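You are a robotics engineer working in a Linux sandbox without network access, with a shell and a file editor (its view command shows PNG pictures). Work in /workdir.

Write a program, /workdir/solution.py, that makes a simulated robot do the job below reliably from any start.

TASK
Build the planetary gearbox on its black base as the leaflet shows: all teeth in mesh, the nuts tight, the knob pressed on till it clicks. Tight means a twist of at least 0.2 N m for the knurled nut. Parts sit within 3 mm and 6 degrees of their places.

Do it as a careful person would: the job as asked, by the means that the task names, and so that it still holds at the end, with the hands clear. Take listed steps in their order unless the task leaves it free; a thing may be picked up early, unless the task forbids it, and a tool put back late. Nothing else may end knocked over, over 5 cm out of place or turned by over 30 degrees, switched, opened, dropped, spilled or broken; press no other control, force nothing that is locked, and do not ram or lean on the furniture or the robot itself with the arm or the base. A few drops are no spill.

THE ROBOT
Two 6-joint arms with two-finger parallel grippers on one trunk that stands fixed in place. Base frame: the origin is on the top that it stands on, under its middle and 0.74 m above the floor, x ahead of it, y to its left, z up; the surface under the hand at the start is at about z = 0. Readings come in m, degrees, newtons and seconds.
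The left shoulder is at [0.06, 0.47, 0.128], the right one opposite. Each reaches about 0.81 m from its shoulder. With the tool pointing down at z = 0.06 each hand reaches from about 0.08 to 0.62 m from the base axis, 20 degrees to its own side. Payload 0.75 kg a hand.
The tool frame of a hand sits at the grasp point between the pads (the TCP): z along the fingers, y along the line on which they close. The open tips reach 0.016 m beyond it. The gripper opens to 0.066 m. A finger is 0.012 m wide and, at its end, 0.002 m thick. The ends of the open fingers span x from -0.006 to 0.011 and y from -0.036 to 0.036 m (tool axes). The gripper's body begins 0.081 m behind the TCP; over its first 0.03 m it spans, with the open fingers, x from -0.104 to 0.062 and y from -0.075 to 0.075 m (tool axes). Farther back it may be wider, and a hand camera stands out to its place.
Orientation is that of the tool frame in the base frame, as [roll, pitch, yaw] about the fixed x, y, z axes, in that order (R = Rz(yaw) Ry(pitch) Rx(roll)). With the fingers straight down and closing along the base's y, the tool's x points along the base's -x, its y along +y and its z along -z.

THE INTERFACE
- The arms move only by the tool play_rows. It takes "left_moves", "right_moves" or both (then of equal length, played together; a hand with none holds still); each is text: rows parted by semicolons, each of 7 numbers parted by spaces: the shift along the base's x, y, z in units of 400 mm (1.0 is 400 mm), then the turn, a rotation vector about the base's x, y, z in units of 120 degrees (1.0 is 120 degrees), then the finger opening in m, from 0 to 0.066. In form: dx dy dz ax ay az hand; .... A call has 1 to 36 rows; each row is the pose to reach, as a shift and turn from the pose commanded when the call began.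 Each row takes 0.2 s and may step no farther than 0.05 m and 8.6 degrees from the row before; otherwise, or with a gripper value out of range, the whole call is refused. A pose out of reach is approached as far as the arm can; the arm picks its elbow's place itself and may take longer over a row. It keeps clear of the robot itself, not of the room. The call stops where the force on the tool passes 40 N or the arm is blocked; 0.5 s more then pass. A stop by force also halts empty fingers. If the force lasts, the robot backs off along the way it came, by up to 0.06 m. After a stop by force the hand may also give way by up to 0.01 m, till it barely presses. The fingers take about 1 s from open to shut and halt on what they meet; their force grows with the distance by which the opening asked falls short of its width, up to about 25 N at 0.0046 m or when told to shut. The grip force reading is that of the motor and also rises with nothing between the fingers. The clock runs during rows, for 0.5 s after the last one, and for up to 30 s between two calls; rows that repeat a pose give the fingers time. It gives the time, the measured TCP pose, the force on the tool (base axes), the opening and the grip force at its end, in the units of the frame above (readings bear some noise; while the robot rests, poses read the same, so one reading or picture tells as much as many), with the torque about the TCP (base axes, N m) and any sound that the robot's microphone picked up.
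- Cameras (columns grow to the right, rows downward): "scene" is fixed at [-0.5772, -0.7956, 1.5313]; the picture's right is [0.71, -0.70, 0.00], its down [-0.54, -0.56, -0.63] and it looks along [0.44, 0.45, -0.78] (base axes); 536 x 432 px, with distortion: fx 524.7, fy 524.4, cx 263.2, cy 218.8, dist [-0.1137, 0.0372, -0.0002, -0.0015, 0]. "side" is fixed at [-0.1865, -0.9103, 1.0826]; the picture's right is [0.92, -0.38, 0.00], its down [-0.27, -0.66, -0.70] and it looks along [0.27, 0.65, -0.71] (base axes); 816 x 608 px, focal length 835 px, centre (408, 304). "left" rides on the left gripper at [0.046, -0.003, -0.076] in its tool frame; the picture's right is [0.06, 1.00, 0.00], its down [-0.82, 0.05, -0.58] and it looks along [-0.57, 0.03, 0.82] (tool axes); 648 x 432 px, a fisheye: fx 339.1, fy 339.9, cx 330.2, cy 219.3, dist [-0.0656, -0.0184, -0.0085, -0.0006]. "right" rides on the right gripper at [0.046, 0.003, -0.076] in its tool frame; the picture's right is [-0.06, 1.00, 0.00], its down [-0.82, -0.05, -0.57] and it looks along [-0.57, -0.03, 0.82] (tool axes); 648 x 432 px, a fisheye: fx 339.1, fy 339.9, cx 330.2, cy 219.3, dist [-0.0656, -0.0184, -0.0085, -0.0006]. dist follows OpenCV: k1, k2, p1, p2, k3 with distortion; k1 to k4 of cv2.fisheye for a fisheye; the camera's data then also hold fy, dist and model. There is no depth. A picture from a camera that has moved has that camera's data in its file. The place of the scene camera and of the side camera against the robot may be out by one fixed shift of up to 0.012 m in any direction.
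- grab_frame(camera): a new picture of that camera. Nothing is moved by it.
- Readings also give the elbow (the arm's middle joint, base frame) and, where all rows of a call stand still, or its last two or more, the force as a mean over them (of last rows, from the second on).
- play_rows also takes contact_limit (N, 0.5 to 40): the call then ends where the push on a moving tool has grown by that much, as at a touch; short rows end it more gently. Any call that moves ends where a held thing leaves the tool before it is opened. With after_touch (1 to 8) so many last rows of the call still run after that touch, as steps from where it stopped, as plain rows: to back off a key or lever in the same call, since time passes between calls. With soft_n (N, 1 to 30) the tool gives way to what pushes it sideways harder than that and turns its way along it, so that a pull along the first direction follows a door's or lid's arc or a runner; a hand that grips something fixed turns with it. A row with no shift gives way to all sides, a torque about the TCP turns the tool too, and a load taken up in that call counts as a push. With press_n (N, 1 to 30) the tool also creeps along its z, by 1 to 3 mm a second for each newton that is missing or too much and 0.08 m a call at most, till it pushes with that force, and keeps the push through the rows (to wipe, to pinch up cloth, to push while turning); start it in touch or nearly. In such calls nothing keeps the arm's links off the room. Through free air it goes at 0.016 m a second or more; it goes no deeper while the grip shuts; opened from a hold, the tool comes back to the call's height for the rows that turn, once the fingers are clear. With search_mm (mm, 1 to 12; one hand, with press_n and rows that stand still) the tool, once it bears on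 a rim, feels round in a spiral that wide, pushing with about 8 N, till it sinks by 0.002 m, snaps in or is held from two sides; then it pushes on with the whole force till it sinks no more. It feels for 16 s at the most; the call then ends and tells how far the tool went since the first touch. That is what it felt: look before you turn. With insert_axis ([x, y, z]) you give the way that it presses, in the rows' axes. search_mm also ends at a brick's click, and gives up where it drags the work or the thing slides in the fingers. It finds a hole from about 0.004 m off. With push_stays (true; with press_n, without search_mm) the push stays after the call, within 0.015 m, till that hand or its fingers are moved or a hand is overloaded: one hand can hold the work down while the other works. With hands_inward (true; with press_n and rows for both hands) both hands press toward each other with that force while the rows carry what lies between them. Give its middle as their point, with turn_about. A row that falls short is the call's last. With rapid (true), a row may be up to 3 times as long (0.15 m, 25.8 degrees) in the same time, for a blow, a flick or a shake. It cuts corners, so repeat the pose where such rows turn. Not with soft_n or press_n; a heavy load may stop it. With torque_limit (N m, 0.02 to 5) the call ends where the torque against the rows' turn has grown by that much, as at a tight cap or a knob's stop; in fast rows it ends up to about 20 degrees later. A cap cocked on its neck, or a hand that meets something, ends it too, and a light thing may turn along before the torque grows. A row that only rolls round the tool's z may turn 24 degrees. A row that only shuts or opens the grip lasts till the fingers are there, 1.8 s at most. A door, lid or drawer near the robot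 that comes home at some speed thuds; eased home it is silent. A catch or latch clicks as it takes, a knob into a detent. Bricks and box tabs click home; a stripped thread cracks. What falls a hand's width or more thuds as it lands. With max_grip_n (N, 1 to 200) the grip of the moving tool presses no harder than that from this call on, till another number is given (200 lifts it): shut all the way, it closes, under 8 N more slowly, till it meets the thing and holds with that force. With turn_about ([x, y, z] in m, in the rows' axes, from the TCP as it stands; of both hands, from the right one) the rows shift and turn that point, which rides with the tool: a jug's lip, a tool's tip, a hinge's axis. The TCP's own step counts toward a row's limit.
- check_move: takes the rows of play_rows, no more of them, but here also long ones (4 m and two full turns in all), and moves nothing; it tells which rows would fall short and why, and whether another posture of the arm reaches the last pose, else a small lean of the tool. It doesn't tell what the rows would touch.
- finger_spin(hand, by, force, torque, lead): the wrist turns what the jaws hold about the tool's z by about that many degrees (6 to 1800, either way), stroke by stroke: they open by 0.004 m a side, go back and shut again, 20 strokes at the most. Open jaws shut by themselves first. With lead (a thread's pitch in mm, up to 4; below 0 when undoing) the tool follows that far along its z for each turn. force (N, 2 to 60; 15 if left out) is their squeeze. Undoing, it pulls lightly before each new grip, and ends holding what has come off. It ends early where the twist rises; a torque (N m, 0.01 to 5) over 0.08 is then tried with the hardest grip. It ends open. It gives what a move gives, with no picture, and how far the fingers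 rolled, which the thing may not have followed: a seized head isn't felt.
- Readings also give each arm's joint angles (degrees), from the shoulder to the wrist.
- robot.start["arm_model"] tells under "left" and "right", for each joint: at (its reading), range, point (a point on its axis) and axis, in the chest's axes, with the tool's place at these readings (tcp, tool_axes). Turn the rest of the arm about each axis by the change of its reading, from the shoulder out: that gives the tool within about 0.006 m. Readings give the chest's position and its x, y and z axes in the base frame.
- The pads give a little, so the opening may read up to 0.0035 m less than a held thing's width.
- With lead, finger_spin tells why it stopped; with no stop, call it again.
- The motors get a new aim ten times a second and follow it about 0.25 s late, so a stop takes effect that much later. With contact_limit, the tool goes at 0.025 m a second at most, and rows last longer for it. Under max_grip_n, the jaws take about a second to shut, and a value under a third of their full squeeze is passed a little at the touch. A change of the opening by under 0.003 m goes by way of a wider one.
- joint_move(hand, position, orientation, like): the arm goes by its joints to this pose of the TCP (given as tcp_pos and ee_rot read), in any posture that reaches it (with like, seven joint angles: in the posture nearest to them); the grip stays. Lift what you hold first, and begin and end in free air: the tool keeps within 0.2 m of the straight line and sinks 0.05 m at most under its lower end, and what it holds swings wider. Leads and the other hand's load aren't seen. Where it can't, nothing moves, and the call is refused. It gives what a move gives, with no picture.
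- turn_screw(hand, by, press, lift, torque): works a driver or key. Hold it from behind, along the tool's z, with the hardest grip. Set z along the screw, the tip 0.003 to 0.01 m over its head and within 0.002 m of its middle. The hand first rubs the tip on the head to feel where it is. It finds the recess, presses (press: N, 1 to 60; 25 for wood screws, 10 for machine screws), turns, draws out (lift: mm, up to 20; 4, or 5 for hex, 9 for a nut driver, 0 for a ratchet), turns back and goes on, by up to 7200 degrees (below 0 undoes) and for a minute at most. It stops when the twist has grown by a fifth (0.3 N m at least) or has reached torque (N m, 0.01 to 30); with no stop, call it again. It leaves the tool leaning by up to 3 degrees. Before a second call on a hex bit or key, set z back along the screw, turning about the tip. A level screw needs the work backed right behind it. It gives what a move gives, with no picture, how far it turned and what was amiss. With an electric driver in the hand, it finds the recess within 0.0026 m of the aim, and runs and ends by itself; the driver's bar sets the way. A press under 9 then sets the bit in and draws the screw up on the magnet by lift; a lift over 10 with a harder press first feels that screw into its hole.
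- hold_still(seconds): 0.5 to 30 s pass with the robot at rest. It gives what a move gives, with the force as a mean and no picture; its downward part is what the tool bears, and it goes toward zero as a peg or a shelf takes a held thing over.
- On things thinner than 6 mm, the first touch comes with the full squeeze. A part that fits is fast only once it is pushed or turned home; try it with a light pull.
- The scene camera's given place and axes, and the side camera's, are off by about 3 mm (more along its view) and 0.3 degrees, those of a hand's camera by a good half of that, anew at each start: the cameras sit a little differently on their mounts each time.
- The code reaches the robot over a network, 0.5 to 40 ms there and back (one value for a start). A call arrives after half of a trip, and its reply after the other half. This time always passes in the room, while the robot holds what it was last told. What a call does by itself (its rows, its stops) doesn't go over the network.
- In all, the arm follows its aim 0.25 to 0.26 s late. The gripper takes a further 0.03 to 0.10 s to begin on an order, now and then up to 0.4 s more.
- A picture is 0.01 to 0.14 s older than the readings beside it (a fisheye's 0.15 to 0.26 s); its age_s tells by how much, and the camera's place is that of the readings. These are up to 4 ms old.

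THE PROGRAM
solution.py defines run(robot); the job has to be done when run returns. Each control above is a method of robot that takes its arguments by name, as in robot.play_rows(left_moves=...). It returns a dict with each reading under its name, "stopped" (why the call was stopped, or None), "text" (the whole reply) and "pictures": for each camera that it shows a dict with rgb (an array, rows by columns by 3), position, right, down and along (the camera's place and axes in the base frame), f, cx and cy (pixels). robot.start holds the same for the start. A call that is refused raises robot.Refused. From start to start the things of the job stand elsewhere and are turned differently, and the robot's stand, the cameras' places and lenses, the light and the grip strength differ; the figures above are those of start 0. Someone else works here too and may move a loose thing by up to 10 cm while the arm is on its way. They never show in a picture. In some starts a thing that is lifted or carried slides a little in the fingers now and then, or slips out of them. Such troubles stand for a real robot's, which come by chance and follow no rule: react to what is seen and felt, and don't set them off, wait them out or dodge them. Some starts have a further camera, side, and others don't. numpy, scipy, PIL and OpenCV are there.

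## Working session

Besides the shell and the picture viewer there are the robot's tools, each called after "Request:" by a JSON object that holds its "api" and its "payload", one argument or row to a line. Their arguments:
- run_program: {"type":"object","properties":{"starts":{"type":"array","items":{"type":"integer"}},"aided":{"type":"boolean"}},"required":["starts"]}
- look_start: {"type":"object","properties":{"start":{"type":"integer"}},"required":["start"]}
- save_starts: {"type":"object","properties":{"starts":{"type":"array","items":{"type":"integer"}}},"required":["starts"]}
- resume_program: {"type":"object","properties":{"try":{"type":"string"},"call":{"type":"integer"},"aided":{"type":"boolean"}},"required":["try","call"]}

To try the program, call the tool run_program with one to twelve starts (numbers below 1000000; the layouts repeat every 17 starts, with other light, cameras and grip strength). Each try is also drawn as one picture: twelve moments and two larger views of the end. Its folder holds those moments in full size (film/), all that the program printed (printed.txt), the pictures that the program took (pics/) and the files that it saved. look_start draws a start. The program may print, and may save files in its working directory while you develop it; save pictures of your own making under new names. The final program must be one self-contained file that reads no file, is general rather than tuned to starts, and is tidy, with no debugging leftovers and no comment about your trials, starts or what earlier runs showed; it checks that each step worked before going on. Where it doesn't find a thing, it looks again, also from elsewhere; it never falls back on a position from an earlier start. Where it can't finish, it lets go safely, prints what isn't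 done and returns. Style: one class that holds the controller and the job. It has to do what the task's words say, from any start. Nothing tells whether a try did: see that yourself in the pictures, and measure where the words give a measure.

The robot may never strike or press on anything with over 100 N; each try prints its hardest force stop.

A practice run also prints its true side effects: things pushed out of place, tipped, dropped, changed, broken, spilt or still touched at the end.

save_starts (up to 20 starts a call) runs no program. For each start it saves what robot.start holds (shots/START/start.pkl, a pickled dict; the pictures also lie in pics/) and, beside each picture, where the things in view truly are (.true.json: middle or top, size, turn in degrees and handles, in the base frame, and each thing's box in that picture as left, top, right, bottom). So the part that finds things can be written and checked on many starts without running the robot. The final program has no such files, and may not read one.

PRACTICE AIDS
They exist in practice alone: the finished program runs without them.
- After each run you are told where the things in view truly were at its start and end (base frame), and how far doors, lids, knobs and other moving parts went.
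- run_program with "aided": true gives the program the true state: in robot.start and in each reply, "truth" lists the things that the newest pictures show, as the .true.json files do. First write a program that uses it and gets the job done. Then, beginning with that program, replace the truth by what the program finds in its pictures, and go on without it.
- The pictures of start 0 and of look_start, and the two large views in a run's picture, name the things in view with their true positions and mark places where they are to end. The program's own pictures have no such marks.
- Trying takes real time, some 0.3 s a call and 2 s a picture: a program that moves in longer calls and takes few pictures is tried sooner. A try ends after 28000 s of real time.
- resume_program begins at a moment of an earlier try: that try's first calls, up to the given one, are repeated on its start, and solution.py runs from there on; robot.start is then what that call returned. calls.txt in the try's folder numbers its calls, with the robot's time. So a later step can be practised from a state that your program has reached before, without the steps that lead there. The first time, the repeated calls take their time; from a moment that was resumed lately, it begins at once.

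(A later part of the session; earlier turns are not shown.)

```bash
cd /workdir && wc -l src/*.py && cat src/4_survey.py
```

```text
  182 src/1_geometry.py
  243 src/2_models.py
  239 src/3_vision.py
  211 src/4_survey.py
   51 src/5_clearance.py
  836 src/6_class.py
 1762 total
# ---------------------------------------------------------------- finding things on the table

CELL = 2.5 * MM
GRID = np.stack(np.meshgrid(np.arange(-0.3, 0.9, CELL), np.arange(-0.75, 0.75, CELL), [0.008]),
                -1)[:, :, 0].astype("f4")
GRID_X, GRID_Y = GRID[..., 0], GRID[..., 1]


def cells_of(points):
    return (points[..., :2] - GRID[0, 0, :2]) / CELL


def disc_on_grid(centre, radius):
    return np.hypot(GRID_X - centre[0], GRID_Y - centre[1]) < radius


def from_above(view):
    """Log brightness and two colour axes on the grid, against the table's; NaN where unseen."""
    pixels = pixels_of(view, GRID).astype("f4")
    seen = (lookup(view.clear, pixels) > 5) & disc_on_grid(view.eye[:2, 3], 1.8 * view.eye[2, 3])
    colour = np.log(cv2.remap(view.image, pixels, None, cv2.INTER_LINEAR) + 12)
    middle = seen & (abs(GRID_X - 0.23) < 0.2) & (abs(GRID_Y) < 0.5)
    colour -= np.median(colour[middle if middle.sum() > 1500 else seen], axis=0)
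    colour[~seen] = np.nan
    return (colour @ [[1 / 3, 1, 0], [1 / 3, -0.5, 0.866], [1 / 3, -0.5, -0.866]]).astype("f2")


def table_map(views):
    """The table from above: how the median of the views differs from the bare table."""
    layers = np.sort([from_above(view) for view in views], axis=0)
    count = np.isfinite(layers).sum(0)
    colour = np.nan_to_num(np.take_along_axis(layers, count[None] // 2, 0)[0].astype("f4"))
    light, a, b = np.moveaxis(colour, 2, 0)
    return Bag(seen=count[..., 0] > 0, light=light, hue=deg(np.arctan2(b, a)),
               vivid=np.hypot(a, b), warm=a + 0.577 * b)


def peaks(mask, radius, least, hollow=0.0):
    """Places where the mask fills most of a disc or annulus, the fullest first."""
    steps = np.arange(-int(radius / CELL), int(radius / CELL) + 1) * CELL
    away = np.hypot(*np.meshgrid(steps, steps))
    kernel = ((away <= radius) & (away >= hollow)).astype("f4")
    fill = cv2.GaussianBlur(cv2.filter2D(mask.astype("f4"), -1, kernel / kernel.sum()), (0, 0), 2)
    top = (fill > least) & (fill >= cv2.dilate(fill, np.ones(kernel.shape, "u1")))
    places = []
    for place in GRID[top][np.argsort(-fill[top])][:200, :2]:
        if all(norm(place - other) > radius for other in places):
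            places.append(place)
    return places


def find_base(view):
    """The base in a view whose pose may still be some degrees out."""
    top = table_map([view])
    dark = top.seen & (top.light < -0.55) & (top.vivid < 0.45)
    fits = [Bag(quality=0.0, support=0.0)]
    for place in peaks(dark, 0.075, 0.5)[:3]:
        if min(norm(place - shoulder[:2]) for shoulder in SHOULDERS.values()) < 0.17:
            continue
        guesses = [upright(*point_at(view, pixels_of(view, [*place, 0.008]), z + 0.02)[:2], z, yaw)
                   for yaw in rad(np.arange(0, 360, 6)) for z in (-0.015, 0, 0.015)]
        found = search(view, alone("base"), guesses, 30, (30, 30, 30, 5, 5, 10), tries=6)
        fits += [refine(view, alone("base"), found.pose @ upright(yaw=k * pi / 2),
                        (30, 30, 30, 5, 5, 10)) for k in range(4)]
    return max(fits, key=lambda found: found.support)


def fit_arm_errors(sightings):
    """The base's pose, and for each arm its joints' zero errors and a shift, from sightings.

    A sighting is (hand, joint angles as read, the base's pose in the tool frame).
    """
    usual = np.r_[rad([0.3, 0.3, 0.3, 3, 3, 3]), [0.01] * 3]

    def unpack(x):
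        return upright(x[0], x[1], 0, x[2]), dict(zip(SHOULDERS, x[3:].reshape(2, 9)))

    def misfit(x):
        base, errors = unpack(x)
        rows = [error / usual for error in errors.values()]
        for hand, q, seen in sightings:
            tool = forward(SHOULDERS[hand] + errors[hand][6:], q + errors[hand][:6])
            rows.append(twist(base, tool @ seen) / np.r_[[MM] * 3, rad([0.25] * 3)])
        return np.concatenate(rows)

    first = forward(SHOULDERS[sightings[0][0]], sightings[0][1]) @ sightings[0][2]
    guess = np.r_[first[:2, 3], yaw_of(first), np.zeros(18)]
    return unpack(least_squares(misfit, guess, loss="soft_l1", f_scale=2).x)


def measure_room(top, base):
    """The table's open area and the heights of what stands round it, from a map of all of it."""
    bare = cv2.morphologyEx((top.seen & (top.warm < 0.08)).astype("u1"), cv2.MORPH_OPEN,
                            np.ones((7, 7)))
    _, labels, sizes, _ = cv2.connectedComponentsWithStats(bare)
    bare = labels == 1 + sizes[1:, cv2.CC_STAT_AREA].argmax()
    rows = bare.sum(1) * CELL > 0.1
    ys = GRID_Y[rows, 0]
    far, near = np.where(bare, GRID_X, -9)[rows].max(1), np.where(bare, GRID_X, 9)[rows].min(1)
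    foot, wall = np.percentile(far, [20, 70])
    sides = ys[median_filter(far, 61) < (foot + wall) / 2 + CELL][[0, -1]]
    leaflet = (GRID_X > foot) & (GRID_Y > sides[0]) & (GRID_Y < sides[1])
    free = (GRID_X > max(-0.08, np.percentile(near, 30))) & (GRID_X < wall) & rows[:, None] & ~leaflet
    free &= (abs(carry(inverse(base), GRID)[..., :2]).max(2) > 0.078) & ~disc_on_grid((0, 0), 0.056)
    heights = np.where(leaflet, np.minimum(1.8 * (GRID_X - foot), 0.27), -1).astype("f4")
    heights[disc_on_grid((0, 0), 0.05)] = 0.09
    heights[(GRID_X > wall) | ((GRID_X < 0.015) & (abs(GRID_Y) < 0.035))] = 2
    for shoulder in SHOULDERS.values():
        free &= ~disc_on_grid(shoulder, 0.112)
        heights[disc_on_grid(shoulder, 0.108)] = 0.02
        heights[disc_on_grid(shoulder, 0.065)] = 0.2
    return Bag(free=free, heights=heights)


def colour_mask(top, kind):
    hue = LOOKS[kind].hue
    if hue:
        return (top.vivid > 0.3) & (top.hue > hue[0]) & (top.hue < hue[1])
    coloured = cv2.dilate((top.vivid > 0.4).astype("u1"), np.ones((3, 3))) > 0
    return ~coloured & (top.warm + 0.25 * np.maximum(top.light - 0.1, 0) > 0.07)


def under_top(kind, frame, points):
    """Which of the points lie under the top of a part."""
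    shape, points = SHAPES[kind], carry(inverse(frame), points)
    return points[:, 2] < lookup(shape.high, points[:, :2] / shape.cell + shape.half)


def overlap(a, b):
    """Whether two things, each with a kind and a pose, claim the same room."""
    small, large = sorted((a, b), key=lambda thing: SHAPES[thing.kind].radius)
    foot = foot_of(small.kind, small.pose)
    return (norm(foot - foot_of(large.kind, large.pose)) < 0.022 or tilt_of(large.pose) < 0.1
            and under_top(large.kind, large.pose, foot + np.c_[circle(8 * MM, 8), np.zeros(8)]).any())


def fit_resting(view, kind, rests, level, reach, others=()):
    """The best fit of a part in one of these resting poses near a level frame.

    A pose on its side has more ways to fit by chance, so it has to fit clearly better.
    """
    fits = []
    for rest in rests:
        on_side = abs(rest[2, 2]) < 0.99
        turns = ([upright(yaw=yaw) for yaw in rad(np.arange(0, 360, 10))] if on_side
                 else turns_of(kind, 5))
        fit = search(view, [(kind, rest)], [level @ turn for turn in turns], reach, RESTING_SPREAD,
                     others, tries=3)
        fits.append(Bag(kind=kind, pose=upright(*fit.pose[:3, 3], yaw_of(fit.pose)) @ rest,
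                        quality=fit.quality - 0.05 * on_side, perched=False))
    return max(fits, key=lambda fit: fit.quality)


def spot_parts(views, top, room, lost=None):
    """The parts on the table in these views, whose map is top; a lost kind may have fallen over."""
    found = []
    for kind, look in LOOKS.items():
        outer, inner = np.array(look.patch) * MM
        for place in peaks(room.free & colour_mask(top, kind), outer, 0.35, inner)[:30]:
            place = np.r_[place, 0.008]
            showing = [view for view in views
                       if lookup(view.clear, pixels_of(view, place))
                       > 0.6 * outer * view.lens.focal[0] / norm(view.eye[:3, 3] - place)]
            fits = []
            for view in sorted(showing, key=lambda view: norm(view.eye[:3, 3] - place))[:2]:
                foot = point_at(view, pixels_of(view, place), 0.4 * SHAPES[kind].height)
                fits.append(fit_resting(view, kind, resting_poses(kind)[:None if kind == lost else 1],
                                        upright(*foot[:2]), int(6 / view.eye[2, 3])))
            found += sorted(fits, key=lambda fit: fit.quality)[-1:]
    parts = []
    for part in sorted(found, key=lambda part: -part.quality + 0.05 * (part.kind == "nut")):
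        least = 0.3 if part.kind in ("nut", lost) else 0.38
        if part.quality > least and not any(overlap(part, other) for other in parts):
            parts.append(part)
    return parts


def tumbles(kind):
    """Poses of a part, spread over all the ways in which it may lie with its middle at the origin."""
    period, middle = LOOKS[kind].period, upright(z=-SHAPES[kind].height / 2)
    step, steepest = {"ring": (8, 32), "cover": (8, 32), "planet": (15, 90)}.get(kind, (15, 180))
    return [pose(rot_z(way) @ rot_y(tilt) @ rot_z(-way)) @ turn @ middle
            for tilt in rad(np.arange(0, steepest + 1, step))
            for way in np.linspace(0, 2 * pi, 1 + int(np.sin(tilt) * 360 / step), endpoint=False)
            for turn in turns_of(kind, step if period > 30 else 10)]


def spot_perched(view, kind, base, ceiling, others):
    """The likeliest fits of a part that has fallen on the gearbox, whose parts are the others."""
    top, eye, radius = table_map([view]), view.eye[:3, 3], SHAPES[kind].radius
    mask = colour_mask(top, kind) & ((top.light > -0.6) | (top.vivid > 0.3))
    steps = 1.5 * radius * np.arange(-6, 7)
    patch = np.array([*product(steps / 12, steps / 12, [0])])
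    poses, fits = tumbles(kind), []
    for place in carry(base, [*product(steps, steps, np.arange(ceiling, 0.01, -0.025))]):
        shadow = eye + (place + patch - eye) * (eye[2] - GRID[0, 0, 2]) / (eye[2] - place[2])
        if (norm(place[:2] - base[:2, 3]) < 0.11
                and lookup(mask, cells_of(shadow)).mean() > (0.3 if radius < 0.025 else 0.1)):
            reach = int(0.9 * radius * view.lens.focal[0] / norm(eye - place))
            fits.append(search(view, alone(kind), [pose(position=place) @ each for each in poses],
                               reach, FREE_SPREAD, others, tries=4))
    return sorted(fits, key=lambda fit: -stray_merit(kind, fit, others))[:6]


def stray_merit(kind, fit, others):
    """How well a fit shows a part that is none of the others; few visible edges count for little."""
    known = any(norm(middle_of(kind, fit.pose) - middle_of(*other)) < 0.012
                for other in others if other[0] == kind)
    return 0.0 if known else fit.quality * fit.support / (fit.support + 30)
```

```bash
cd /workdir && sed -n 1,420p src/6_class.py
```

```text
# ---------------------------------------------------------------- the robot and its job

# Places to look from, as heading toward the other arm, radius from the shoulder, height, lean.
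BASE_OUTLOOKS = [(70, 0.33, 0.27, 0), (52, 0.36, 0.27, 0), (35, 0.28, 0.28, 10), (88, 0.25, 0.27, 10)]
TABLE_OUTLOOKS = [(105, 0.2, 0.26, 5), (90, 0.17, 0.24, -20), (45, 0.2, 0.24, -20),
                  (0, 0.2, 0.24, -20), (0, 0.25, 0.28, 10), (30, 0.28, 0.28, 10)]
PARKED = (0, 0.22, 0.25, 0)

LEAFLET = ["bush", "output carrier", "ring", *["planet"] * 3, "middle carrier", "ring",
           *["planet"] * 3, "sun", "cover", *["nut"] * 3, "knob"]
GEARS = ("planet", "sun")
PROUD = {"planet": 5.5, "sun": 5.5, "nut": 10}  # mm by which a part may seem to stand above its seat
STUD_TOP = 100 * MM
SNUG, TIGHT = 0.15, 0.3  # twist on a nut, N m
STEEPEST = rad([-50, 40])  # the leans at which the hand still clears the table


class GearboxBuilder:
    """Moves the arms, keeps track of the parts and does the leaflet's steps in order."""

    def __init__(self, robot):
        self.robot = robot
        self.reading = robot.start
        self.arms = [Bag(name=name, shoulder=shoulder, error=np.zeros(6), opening=OPEN, held=None)
                     for name, shoulder in SHOULDERS.items()]
        self.base = None
        self.room = Bag(heights=np.full(GRID_X.shape, -1, "f4"))
        self.loose = []  # parts still to be fitted, with poses in the robot's frame
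        self.built = []  # parts in the gearbox, with poses in the frame of its base
        self.rotor = []  # of these, the topmost carrier and the gears on it
        self.clicked = False

    # ------------------------------------------------------------ moving

    def read_pose(self, arm):
        turn = Rotation.from_euler("xyz", self.reading[f"{arm.name}_ee_rot"], degrees=True)
        return pose(turn.as_matrix(), self.reading[f"{arm.name}_tcp_pos"])

    def joints(self, arm):
        return backward(SHOULDERS[arm.name], self.read_pose(arm)) + arm.error

    def tool(self, arm):
        return forward(arm.shoulder, self.joints(arm))

    def gap(self, arm):
        return self.reading[f"{arm.name}_opening"]

    def slack(self, arm):
        """How far the joints' aims lead them, as far as friction accounts for it."""
        return np.clip(arm.aim - self.joints(arm), -STICTION, STICTION)

    def push(self, arm):
        """How far the tool is aimed into what it touches; a millimetre is about a newton."""
        q = self.joints(arm)
        return (jacobian(arm.shoulder, q) @ (arm.aim - q - self.slack(arm)))[:3]

    def take_over(self, arm):
        """Orders the pose that the arm reads, so that its command is known from here on."""
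        self.forget_lead(arm)
        self.reading = self.robot.joint_move(hand=arm.name,
                                             position=self.reading[f"{arm.name}_tcp_pos"],
                                             orientation=self.reading[f"{arm.name}_ee_rot"])

    def forget_lead(self, arm):
        arm.aim = self.joints(arm)
        arm.command = arm.aim - arm.error

    def send(self, arm, moves, change, **options):
        """Plays rows that change the joints' aim by so much; False where they were cut short."""
        rows = [np.r_[move[:3] / 0.4, move[3:] / rad(120), arm.opening] for move in moves]
        text = ";".join(" ".join(f"{value:.6f}" for value in row) for row in rows)
        self.reading = self.robot.play_rows(**{f"{arm.name}_moves": text}, **options)
        arm.aim, arm.command = arm.aim + change, arm.command + change
        self.clicked |= any(sound in self.reading["text"] for sound in ("click", "snap"))
        cut_short = self.reading["stopped"] or "out of reach" in self.reading["text"]
        if cut_short:
            self.forget_lead(arm)
        self.check_grip(arm)
        return not cut_short

    def check_grip(self, arm):
        if arm.held and self.gap(arm) < (arm.held.width - 6) * MM:
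            kind, arm.held = arm.held.kind, None
            raise InterruptedError(f"the {kind} is not between the fingers")

    def play(self, arm, aims):
        """Takes the joints' aims through the given ones, in rows of an allowed length."""
        path = np.clip(np.array(aims) - arm.aim + arm.command, JOINT_LOW - rad(8), JOINT_HIGH + rad(4))
        poses = [forward(arm.shoulder, arm.command)]
        for last, q in zip([arm.command, *path], path):
            step = twist(poses[-1], forward(arm.shoulder, q))
            count = 1 + int(max(norm(step[:3]) / 0.049, norm(step[3:]) / rad(8.3)))
            poses += [forward(arm.shoulder, each) for each in np.linspace(last, q, count + 1)[1:]]
        return self.send(arm, [twist(poses[0], each) for each in poses[1:]], path[-1] - arm.command)

    def roll(self, arm, opening, angle, step=23, **options):
        """Sets the fingers, then rolls the hand about its own axis."""
        self.play(arm, [arm.aim - self.slack(arm)])
        arm.opening = opening
        axis = forward(arm.shoulder, arm.command)[:3, 2]
        angles = np.linspace(0, angle, 2 + int(abs(deg(angle)) / step))
        return self.send(arm, [np.r_[0, 0, 0, axis * each] for each in angles],
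                         np.eye(6)[5] * angle, **options)

    def follow(self, arm, route, speed=1.0, touching=False):
        """Moves through joint waypoints, easing in and out, with each aim set past the friction.

        In free air, a lead beyond the friction is an error of the reckoning and is forgotten.
        """
        here, slack = self.joints(arm), self.slack(arm)
        if not touching:
            arm.aim = here + slack
        push = arm.aim - here - slack
        fine = np.vstack([np.linspace(a, b, 7)[:-1] for a, b in zip([here, *route], route)]
                         + [route[-1]])
        poses = [forward(arm.shoulder, q) for q in fine]
        steps = np.array([twist(a, b) for a, b in zip(poses, poses[1:])])
        way = np.r_[0, np.cumsum(np.maximum(norm(steps[:, :3], axis=1) / 0.042,
                                            norm(steps[:, 3:], axis=1) / rad(7.4)) + 1e-9)]
        pace = np.r_[0.3, np.ones(int(way[-1] / speed + 0.3)), 0.6, 0.25]
        marks = np.cumsum(pace) / pace.sum() * way[-1]
        path = np.array([np.interp(marks, way, column) for column in fine.T]).T
        aims = []
        for last, q in zip([here, *path], path):
            heading = np.clip((q - last) / rad(0.04), -1, 1)
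            slack = slack + heading * STICTION - abs(heading) * slack
            aims.append(q + slack + push)
        return all(self.play(arm, piece) for piece in np.array_split(aims, 1 + len(aims) // 23))

    def glide(self, arm, goal, speed=0.3, touching=False):
        """Moves the tool along a straight line."""
        here = self.tool(arm)
        shares = np.linspace(0, 1, 2 + int(norm(twist(here, goal)[:3]) / 0.01))[1:]
        route = [backward(arm.shoulder, part_way(here, goal, share)) for share in shares]
        route = np.clip(route, JOINT_LOW - rad(6), JOINT_HIGH + rad(3))
        return self.follow(arm, route, speed, touching)

    def home_in(self, arm, goal, across, height):
        """Corrects until the fingertips are within so many mm of the goal's; False if far off.

        The joints overshoot small steps, so a small miss is made up only in part.
        """
        halts = 0
        for attempt in range(13):
            miss = twist(self.tool(arm) @ pose(position=TIP), goal @ pose(position=TIP))
            worst = max(norm(miss[:2]) / (across * MM), abs(miss[2]) / (height * MM),
                        norm(miss[3:]) / rad(0.4 + 0.4 * across))
            if attempt == 12 or halts == 2 or worst < max(1, attempt / 5):
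                break
            share = 0.65 if attempt and norm(miss[:3]) < 7 * MM else 1
            halts += not self.glide(arm, part_way(self.tool(arm), goal, share))
        return norm(miss[:2]) < (across + 4) * MM and abs(miss[2]) < (height + 7) * MM

    def settle(self, arm, goal, across, height):
        if not self.home_in(arm, goal, across, height):
            raise InterruptedError(f"the {arm.name} hand does not get to its place")

    def fingers(self, arm, opening):
        arm.opening = min(opening, OPEN)
        self.send(arm, np.zeros((2, 6)), 0)

    def bodies(self, but=None):
        """Everything known on the table, as (kind, pose in the robot's frame)."""
        if self.base is None:
            return []
        return ([("base", self.base)]
                + [(part.kind, self.base @ part.pose) for part in self.built if part is not but]
                + [(part.kind, part.pose) for part in self.loose if part is not but])

    def swing(self, arm, goal):
        """Takes the tool to a pose in free air, by a wider way where the first is barred."""
        for detour in range(3):
            if self.follow(arm, self.route(arm, goal, detour), 1 - 0.3 * detour):
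                return
        raise InterruptedError(f"the way of the {arm.name} hand is barred")

    def route(self, arm, goal, detour):
        """Joint waypoints of the roomiest of a few ways to a pose."""
        maps = obstacle_maps(self.room.heights, self.bodies())
        points = hand_points(self.gap(arm))
        if arm.held:
            points = np.vstack([points, carry(arm.held.pose, SHAPES[arm.held.kind].point[::3])])
        start, end = self.joints(arm), backward(arm.shoulder, goal)

        def lifted(q, height):
            return backward(arm.shoulder, raised(forward(arm.shoulder, q), height))

        def drawn_in(q, radius):
            place = np.r_[arm.shoulder[:2] + radius * unit(q[0]), 0.19 + 0.02 * detour]
            return np.r_[backward(arm.shoulder, tool_pose(place, q[0]))[:5], q[5]]

        def cost(route):
            path = np.vstack([np.linspace(a, b, 3 + int(deg(abs(b - a).max()) / 3))[1:]
                              for a, b in zip([start] + route, route)])[:-1]
            costs = [crowding(maps, carry(forward(arm.shoulder, q), points)) for q in path]
            return max(costs) + 3 * np.mean(costs) + 1000 * (min(map(joint_margin, path)) < -0.1)

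        routes = [[end]] + [[via(start, size), via(end, size), end] for via, size in
                            ((lifted, 0.03), (lifted, 0.07), (drawn_in, 0.36), (drawn_in, 0.22))]
        routes = routes[2 * detour:]
        return routes[0] if cost(routes[0]) <= 3 else min(routes, key=cost)

    def go_to_outlook(self, arm, outlook):
        heading, radius, height, lean = outlook
        heading = -np.sign(arm.shoulder[1]) * rad(heading)
        place = np.r_[arm.shoulder[:2] + radius * unit(heading), height]
        if norm(self.tool(arm)[:3, 3] - place) > 0.03:
            self.swing(arm, tool_pose(place, heading, rad(lean)))

    def go_over(self, arm, place, aside=0):
        """Takes the hand to where its camera looks down on a place, from so many degrees aside."""
        away = place[:2] - arm.shoulder[:2]
        heading = np.arctan2(away[1], away[0]) + rad(aside)
        spot = arm.shoulder[:2] + np.clip(norm(away) - 0.03, 0.2, 0.48) * unit(heading)
        self.swing(arm, tool_pose(np.r_[spot, 0.17], heading))

    def make_way_for(self, arm):
        for other in self.arms:
            if other is not arm:
                self.go_to_outlook(other, PARKED)

    def arm_for(self, place):
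        """The arm nearest to a place, with the other one out of its way."""
        arm = min(self.arms, key=lambda each: norm(place - each.shoulder))
        self.make_way_for(arm)
        return arm

    # ------------------------------------------------------------ seeing

    def snap(self, arm):
        self.reading = self.robot.hold_still(seconds=0.5)
        picture = self.robot.grab_frame(camera=arm.name)["pictures"][arm.name]
        return Bag(arm=arm, picture=picture, joints=self.joints(arm) - arm.error,
                   opening=self.gap(arm))

    def view_of(self, shot):
        arm = shot.arm
        return make_view(shot.picture, forward(arm.shoulder, shot.joints + arm.error), arm.mount,
                         shot.opening)

    def look(self, arm):
        view = self.view_of(self.snap(arm))
        self.check_grip(arm)
        return view

    def get_bearings(self):
        """Finds the cameras' mounts, the base, the arms' errors, the room and the parts."""
        for arm in self.arms:
            picture = self.robot.grab_frame(camera=arm.name)["pictures"][arm.name]
            told = inverse(self.read_pose(arm)) @ camera_pose(picture)
            fitted = fit_mount(picture, told, OPEN)
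            arm.mount = fitted.pose if fitted.quality > 0.5 else told
            self.take_over(arm)
        shots, sightings = [], []
        for arm in self.arms:
            self.make_way_for(arm)
            seen = []
            for outlook in BASE_OUTLOOKS:
                self.go_to_outlook(arm, outlook)
                shots.append(self.snap(arm))
                view = self.view_of(shots[-1])
                found = find_base(view)
                if found.quality > 0.42:
                    seen.append((arm.name, shots[-1].joints, inverse(view.tool) @ found.pose))
                if len(seen) == 2:
                    break
            if not seen:
                raise RuntimeError(f"the {arm.name} camera does not find the base")
            sightings += seen
            for outlook in TABLE_OUTLOOKS:
                self.go_to_outlook(arm, outlook)
                shots.append(self.snap(arm))
        self.base, errors = fit_arm_errors(sightings)
        for arm in self.arms:
            arm.error, arm.shoulder = errors[arm.name][:6], arm.shoulder + errors[arm.name][6:]
            arm.aim, arm.base = arm.aim + arm.error, self.base
        views = [self.view_of(shot) for shot in shots]
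        self.room = measure_room(table_map(views), self.base)
        self.loose = self.parts_in(views, None)

    def parts_in(self, views, lost):
        """The loose parts that the views show beside the gearbox."""
        hull = carry(self.base, plate(0, self.headroom() - 0.02, circle(0.07)).corners.reshape(-1, 3))
        for view in views if self.built else []:
            cv2.fillConvexPoly(view.clear, cv2.convexHull(pixels_of(view, hull).astype("i4")), 0)
        return spot_parts(views, table_map(views), self.room, lost)

    def is_missing(self, kind):
        return sum(part.kind == kind for part in self.loose + self.built) < LEAFLET.count(kind)

    def look_for(self, arm, kind):
        """Notes a part of a kind that lies near the place under this hand, or on the gearbox."""
        place = self.tool(arm)[:2, 3]
        self.go_over(arm, place)
        self.loose += [part for part in self.parts_in([self.look(arm)], kind)
                       if part.kind == kind and norm(part.pose[:2, 3] - place) < 0.15
                       and not any(overlap(part, known) for known in self.loose)][:1]
        if self.is_missing(kind):
            self.look_on_gearbox(kind)

    def look_on_gearbox(self, kind):
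        """Notes a part that has fallen on the gearbox, where two views agree on it."""
        arm, views = self.arm_for(self.base[:3, 3]), []
        for aside in 7, -7, 0:
            self.go_over(arm, self.base[:3, 3], aside)
            views.insert(0, view := self.look(arm))
            self.sight_stack(arm, view)
            view.eye = self.base @ inverse(arm.base) @ view.eye
        others = self.bodies()
        for view in views:
            agreed = [sorted((refine(each, alone(kind), fit.pose, FREE_SPREAD, others) for each in views),
                             key=lambda fit: stray_merit(kind, fit, others))[1]
                      for fit in spot_perched(view, kind, self.base, self.headroom(), others)]
            best = max(agreed, key=lambda fit: stray_merit(kind, fit, others), default=None)
            if best and stray_merit(kind, best, others) > 0.33:
                self.loose.append(Bag(kind=kind, pose=best.pose, quality=best.quality, perched=True))
                return

    def hunt(self, kind, shift):
        """Searches the whole table for a lost kind of part, with the outlooks shifted sideways."""
        views = []
        for arm, (heading, *rest) in product(self.arms, BASE_OUTLOOKS + TABLE_OUTLOOKS):
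            self.make_way_for(arm)
            self.go_to_outlook(arm, (heading + shift, *rest))
            views.append(self.look(arm))
        self.loose = self.parts_in(views, kind)
        if self.is_missing(kind):
            self.look_on_gearbox(kind)

    def sight_loose(self, view, part, reach):
        """Measures a loose part afresh; False where it is no longer there."""
        others = [body for body in self.bodies(part) if norm(body[1] - part.pose, axis=0)[3] < 0.17]
        if part.perched:
            found = search(view, alone(part.kind), [raised(part.pose, z * MM) for z in (-6, -3, 0, 3)],
                           reach // 2, FREE_SPREAD, others)
        else:
            level = upright(*foot_of(part.kind, part.pose), yaw_of(part.pose))
            found = fit_resting(view, part.kind, resting_poses(part.kind), level, reach, others)
        part.pose, part.quality = nearest(alike(part.kind, found.pose), part.pose), found.quality
        return found.quality > 0.3

    def sight_held(self, arm, view):
        """Measures how the part sits in the fingers; a slide is believed where it fits better."""
        held, pinch = arm.held, view.tool @ pose(position=PINCH)
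        body = [(held.kind, pose(position=-PINCH) @ held.pose)]
        freedom = np.array([1, 1, 1, 1 if SHAPES[held.kind].radius > 25 * MM else 0.25, 1,
                            1 if LOOKS[held.kind].period else 0.1])
        pivots = [pose(rot_y(angle)) for angle in rad(np.arange(-42, 43, 7))]
        trials = [([pinch], HELD_SPREAD, 0)] + [
            ([raised(pinch, z * MM) @ pivot for pivot in pivots], SLID_SPREAD,
             0.05 if held.kind == "knob" else 0.015) for z in (-6, -3, 0, 3, 6)]
        best = 0.2
        for guesses, spread, doubt in trials:
            found = search(view, body, guesses, 20, spread * freedom)
            found = refine(view, body, found.pose, spread * freedom)
            move = twist(pinch, found.pose)
            merit = found.quality - doubt - 5 * norm(move[:3]) - 0.1 * norm(move[3:])
            if merit > best:
                best, held.pose = merit, inverse(view.tool) @ found.pose @ body[0][1]

    def sight_stack(self, arm, view):
        """Measures the base's pose as this arm sees it, and how far the gears have turned."""
        fixed = [part for part in self.built if part.kind in ("bush", "ring", "cover")]
        found = search(view, alone("base") + [(part.kind, part.pose) for part in fixed],
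                       [arm.base, self.base], 16, STACK_SPREAD, self.screens(arm, view, fixed)[1:])
        if found.quality > 0.25:
            arm.base = found.pose
        if self.rotor:
            self.sight_rotor(arm, view)

    def screens(self, arm, view, but):
        """What may hide these parts of the gearbox: the base, its other parts and a held one."""
        screens = [("base", arm.base)] + [(part.kind, arm.base @ part.pose) for part in self.built
                                          if all(part is not other for other in but)]
        return screens + ([(arm.held.kind, view.tool @ arm.held.pose)] if arm.held else [])

    def sight_rotor(self, arm, view):
        """Follows the topmost carrier and its gears, which turn at a touch."""
        screens = self.screens(arm, view, self.rotor)
        hub = upright(*self.rotor[0].pose[:3, 3])

        def rolled(angle):
            spin = {"planet": -3 * angle, "sun": 3 * angle}
            return [(part.kind, inverse(hub) @ part.pose @ upright(yaw=spin.get(part.kind, 0)))
                    for part in self.rotor]

        def best(angles):
            slid = [(slide(view, rolled(angle), frame, 2, screens)[0], angle, frame) for angle in angles
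                    for frame in [arm.base @ upright(z=hub[2, 3], yaw=angle)]]
            return max((refine(view, rolled(angle), frame, ROTOR_SPREAD, screens)
                        for _, angle, frame in sorted(slid, key=lambda entry: -entry[0])[:2]),
                       key=lambda fit: fit.quality)

        found = best(rad(np.arange(-6, 7, 2)))
        if found.quality < 0.35:
            found = best(rad(np.arange(-60, 61, 2)))
        if found.quality > 0.3 and found.support > 60:
            moved = inverse(arm.base) @ found.pose
            for part, (_, at) in zip(self.rotor, rolled(yaw_of(moved))):
                part.pose = upright(*moved[:2, 3], hub[2, 3], yaw_of(moved)) @ at

    def sight_seated(self, arm, part):
        """Fits a part at or above its seat; the fit's pose is in the frame of that seat."""
        view = self.look(arm)
        self.sight_stack(arm, view)
        seat, screens = arm.base @ part.pose, self.screens(arm, view, [part])
        turns = turns_of(part.kind, 6 if part.kind in GEARS else 360)
        found = max((refine(view, alone(part.kind), seat @ raised(turn, z * MM), SEATED_SPREAD, screens)
                     for z in (0, 4, 8, 12, 16) for turn in turns), key=lambda fit: fit.quality)
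        found.pose = inverse(seat) @ found.pose
        return found

    # ------------------------------------------------------------ planning

    def stance_cost(self, arm, tool, rise, points, maps):
        """The cost of working at a tool pose and of rising straight up from it."""
        cost = max(posture_cost(backward(arm.shoulder, raised(tool, z)) - arm.error)
                   for z in (0, rise))
        return cost if cost > BLOCKED else cost + crowding(maps, carry(tool, points))
```

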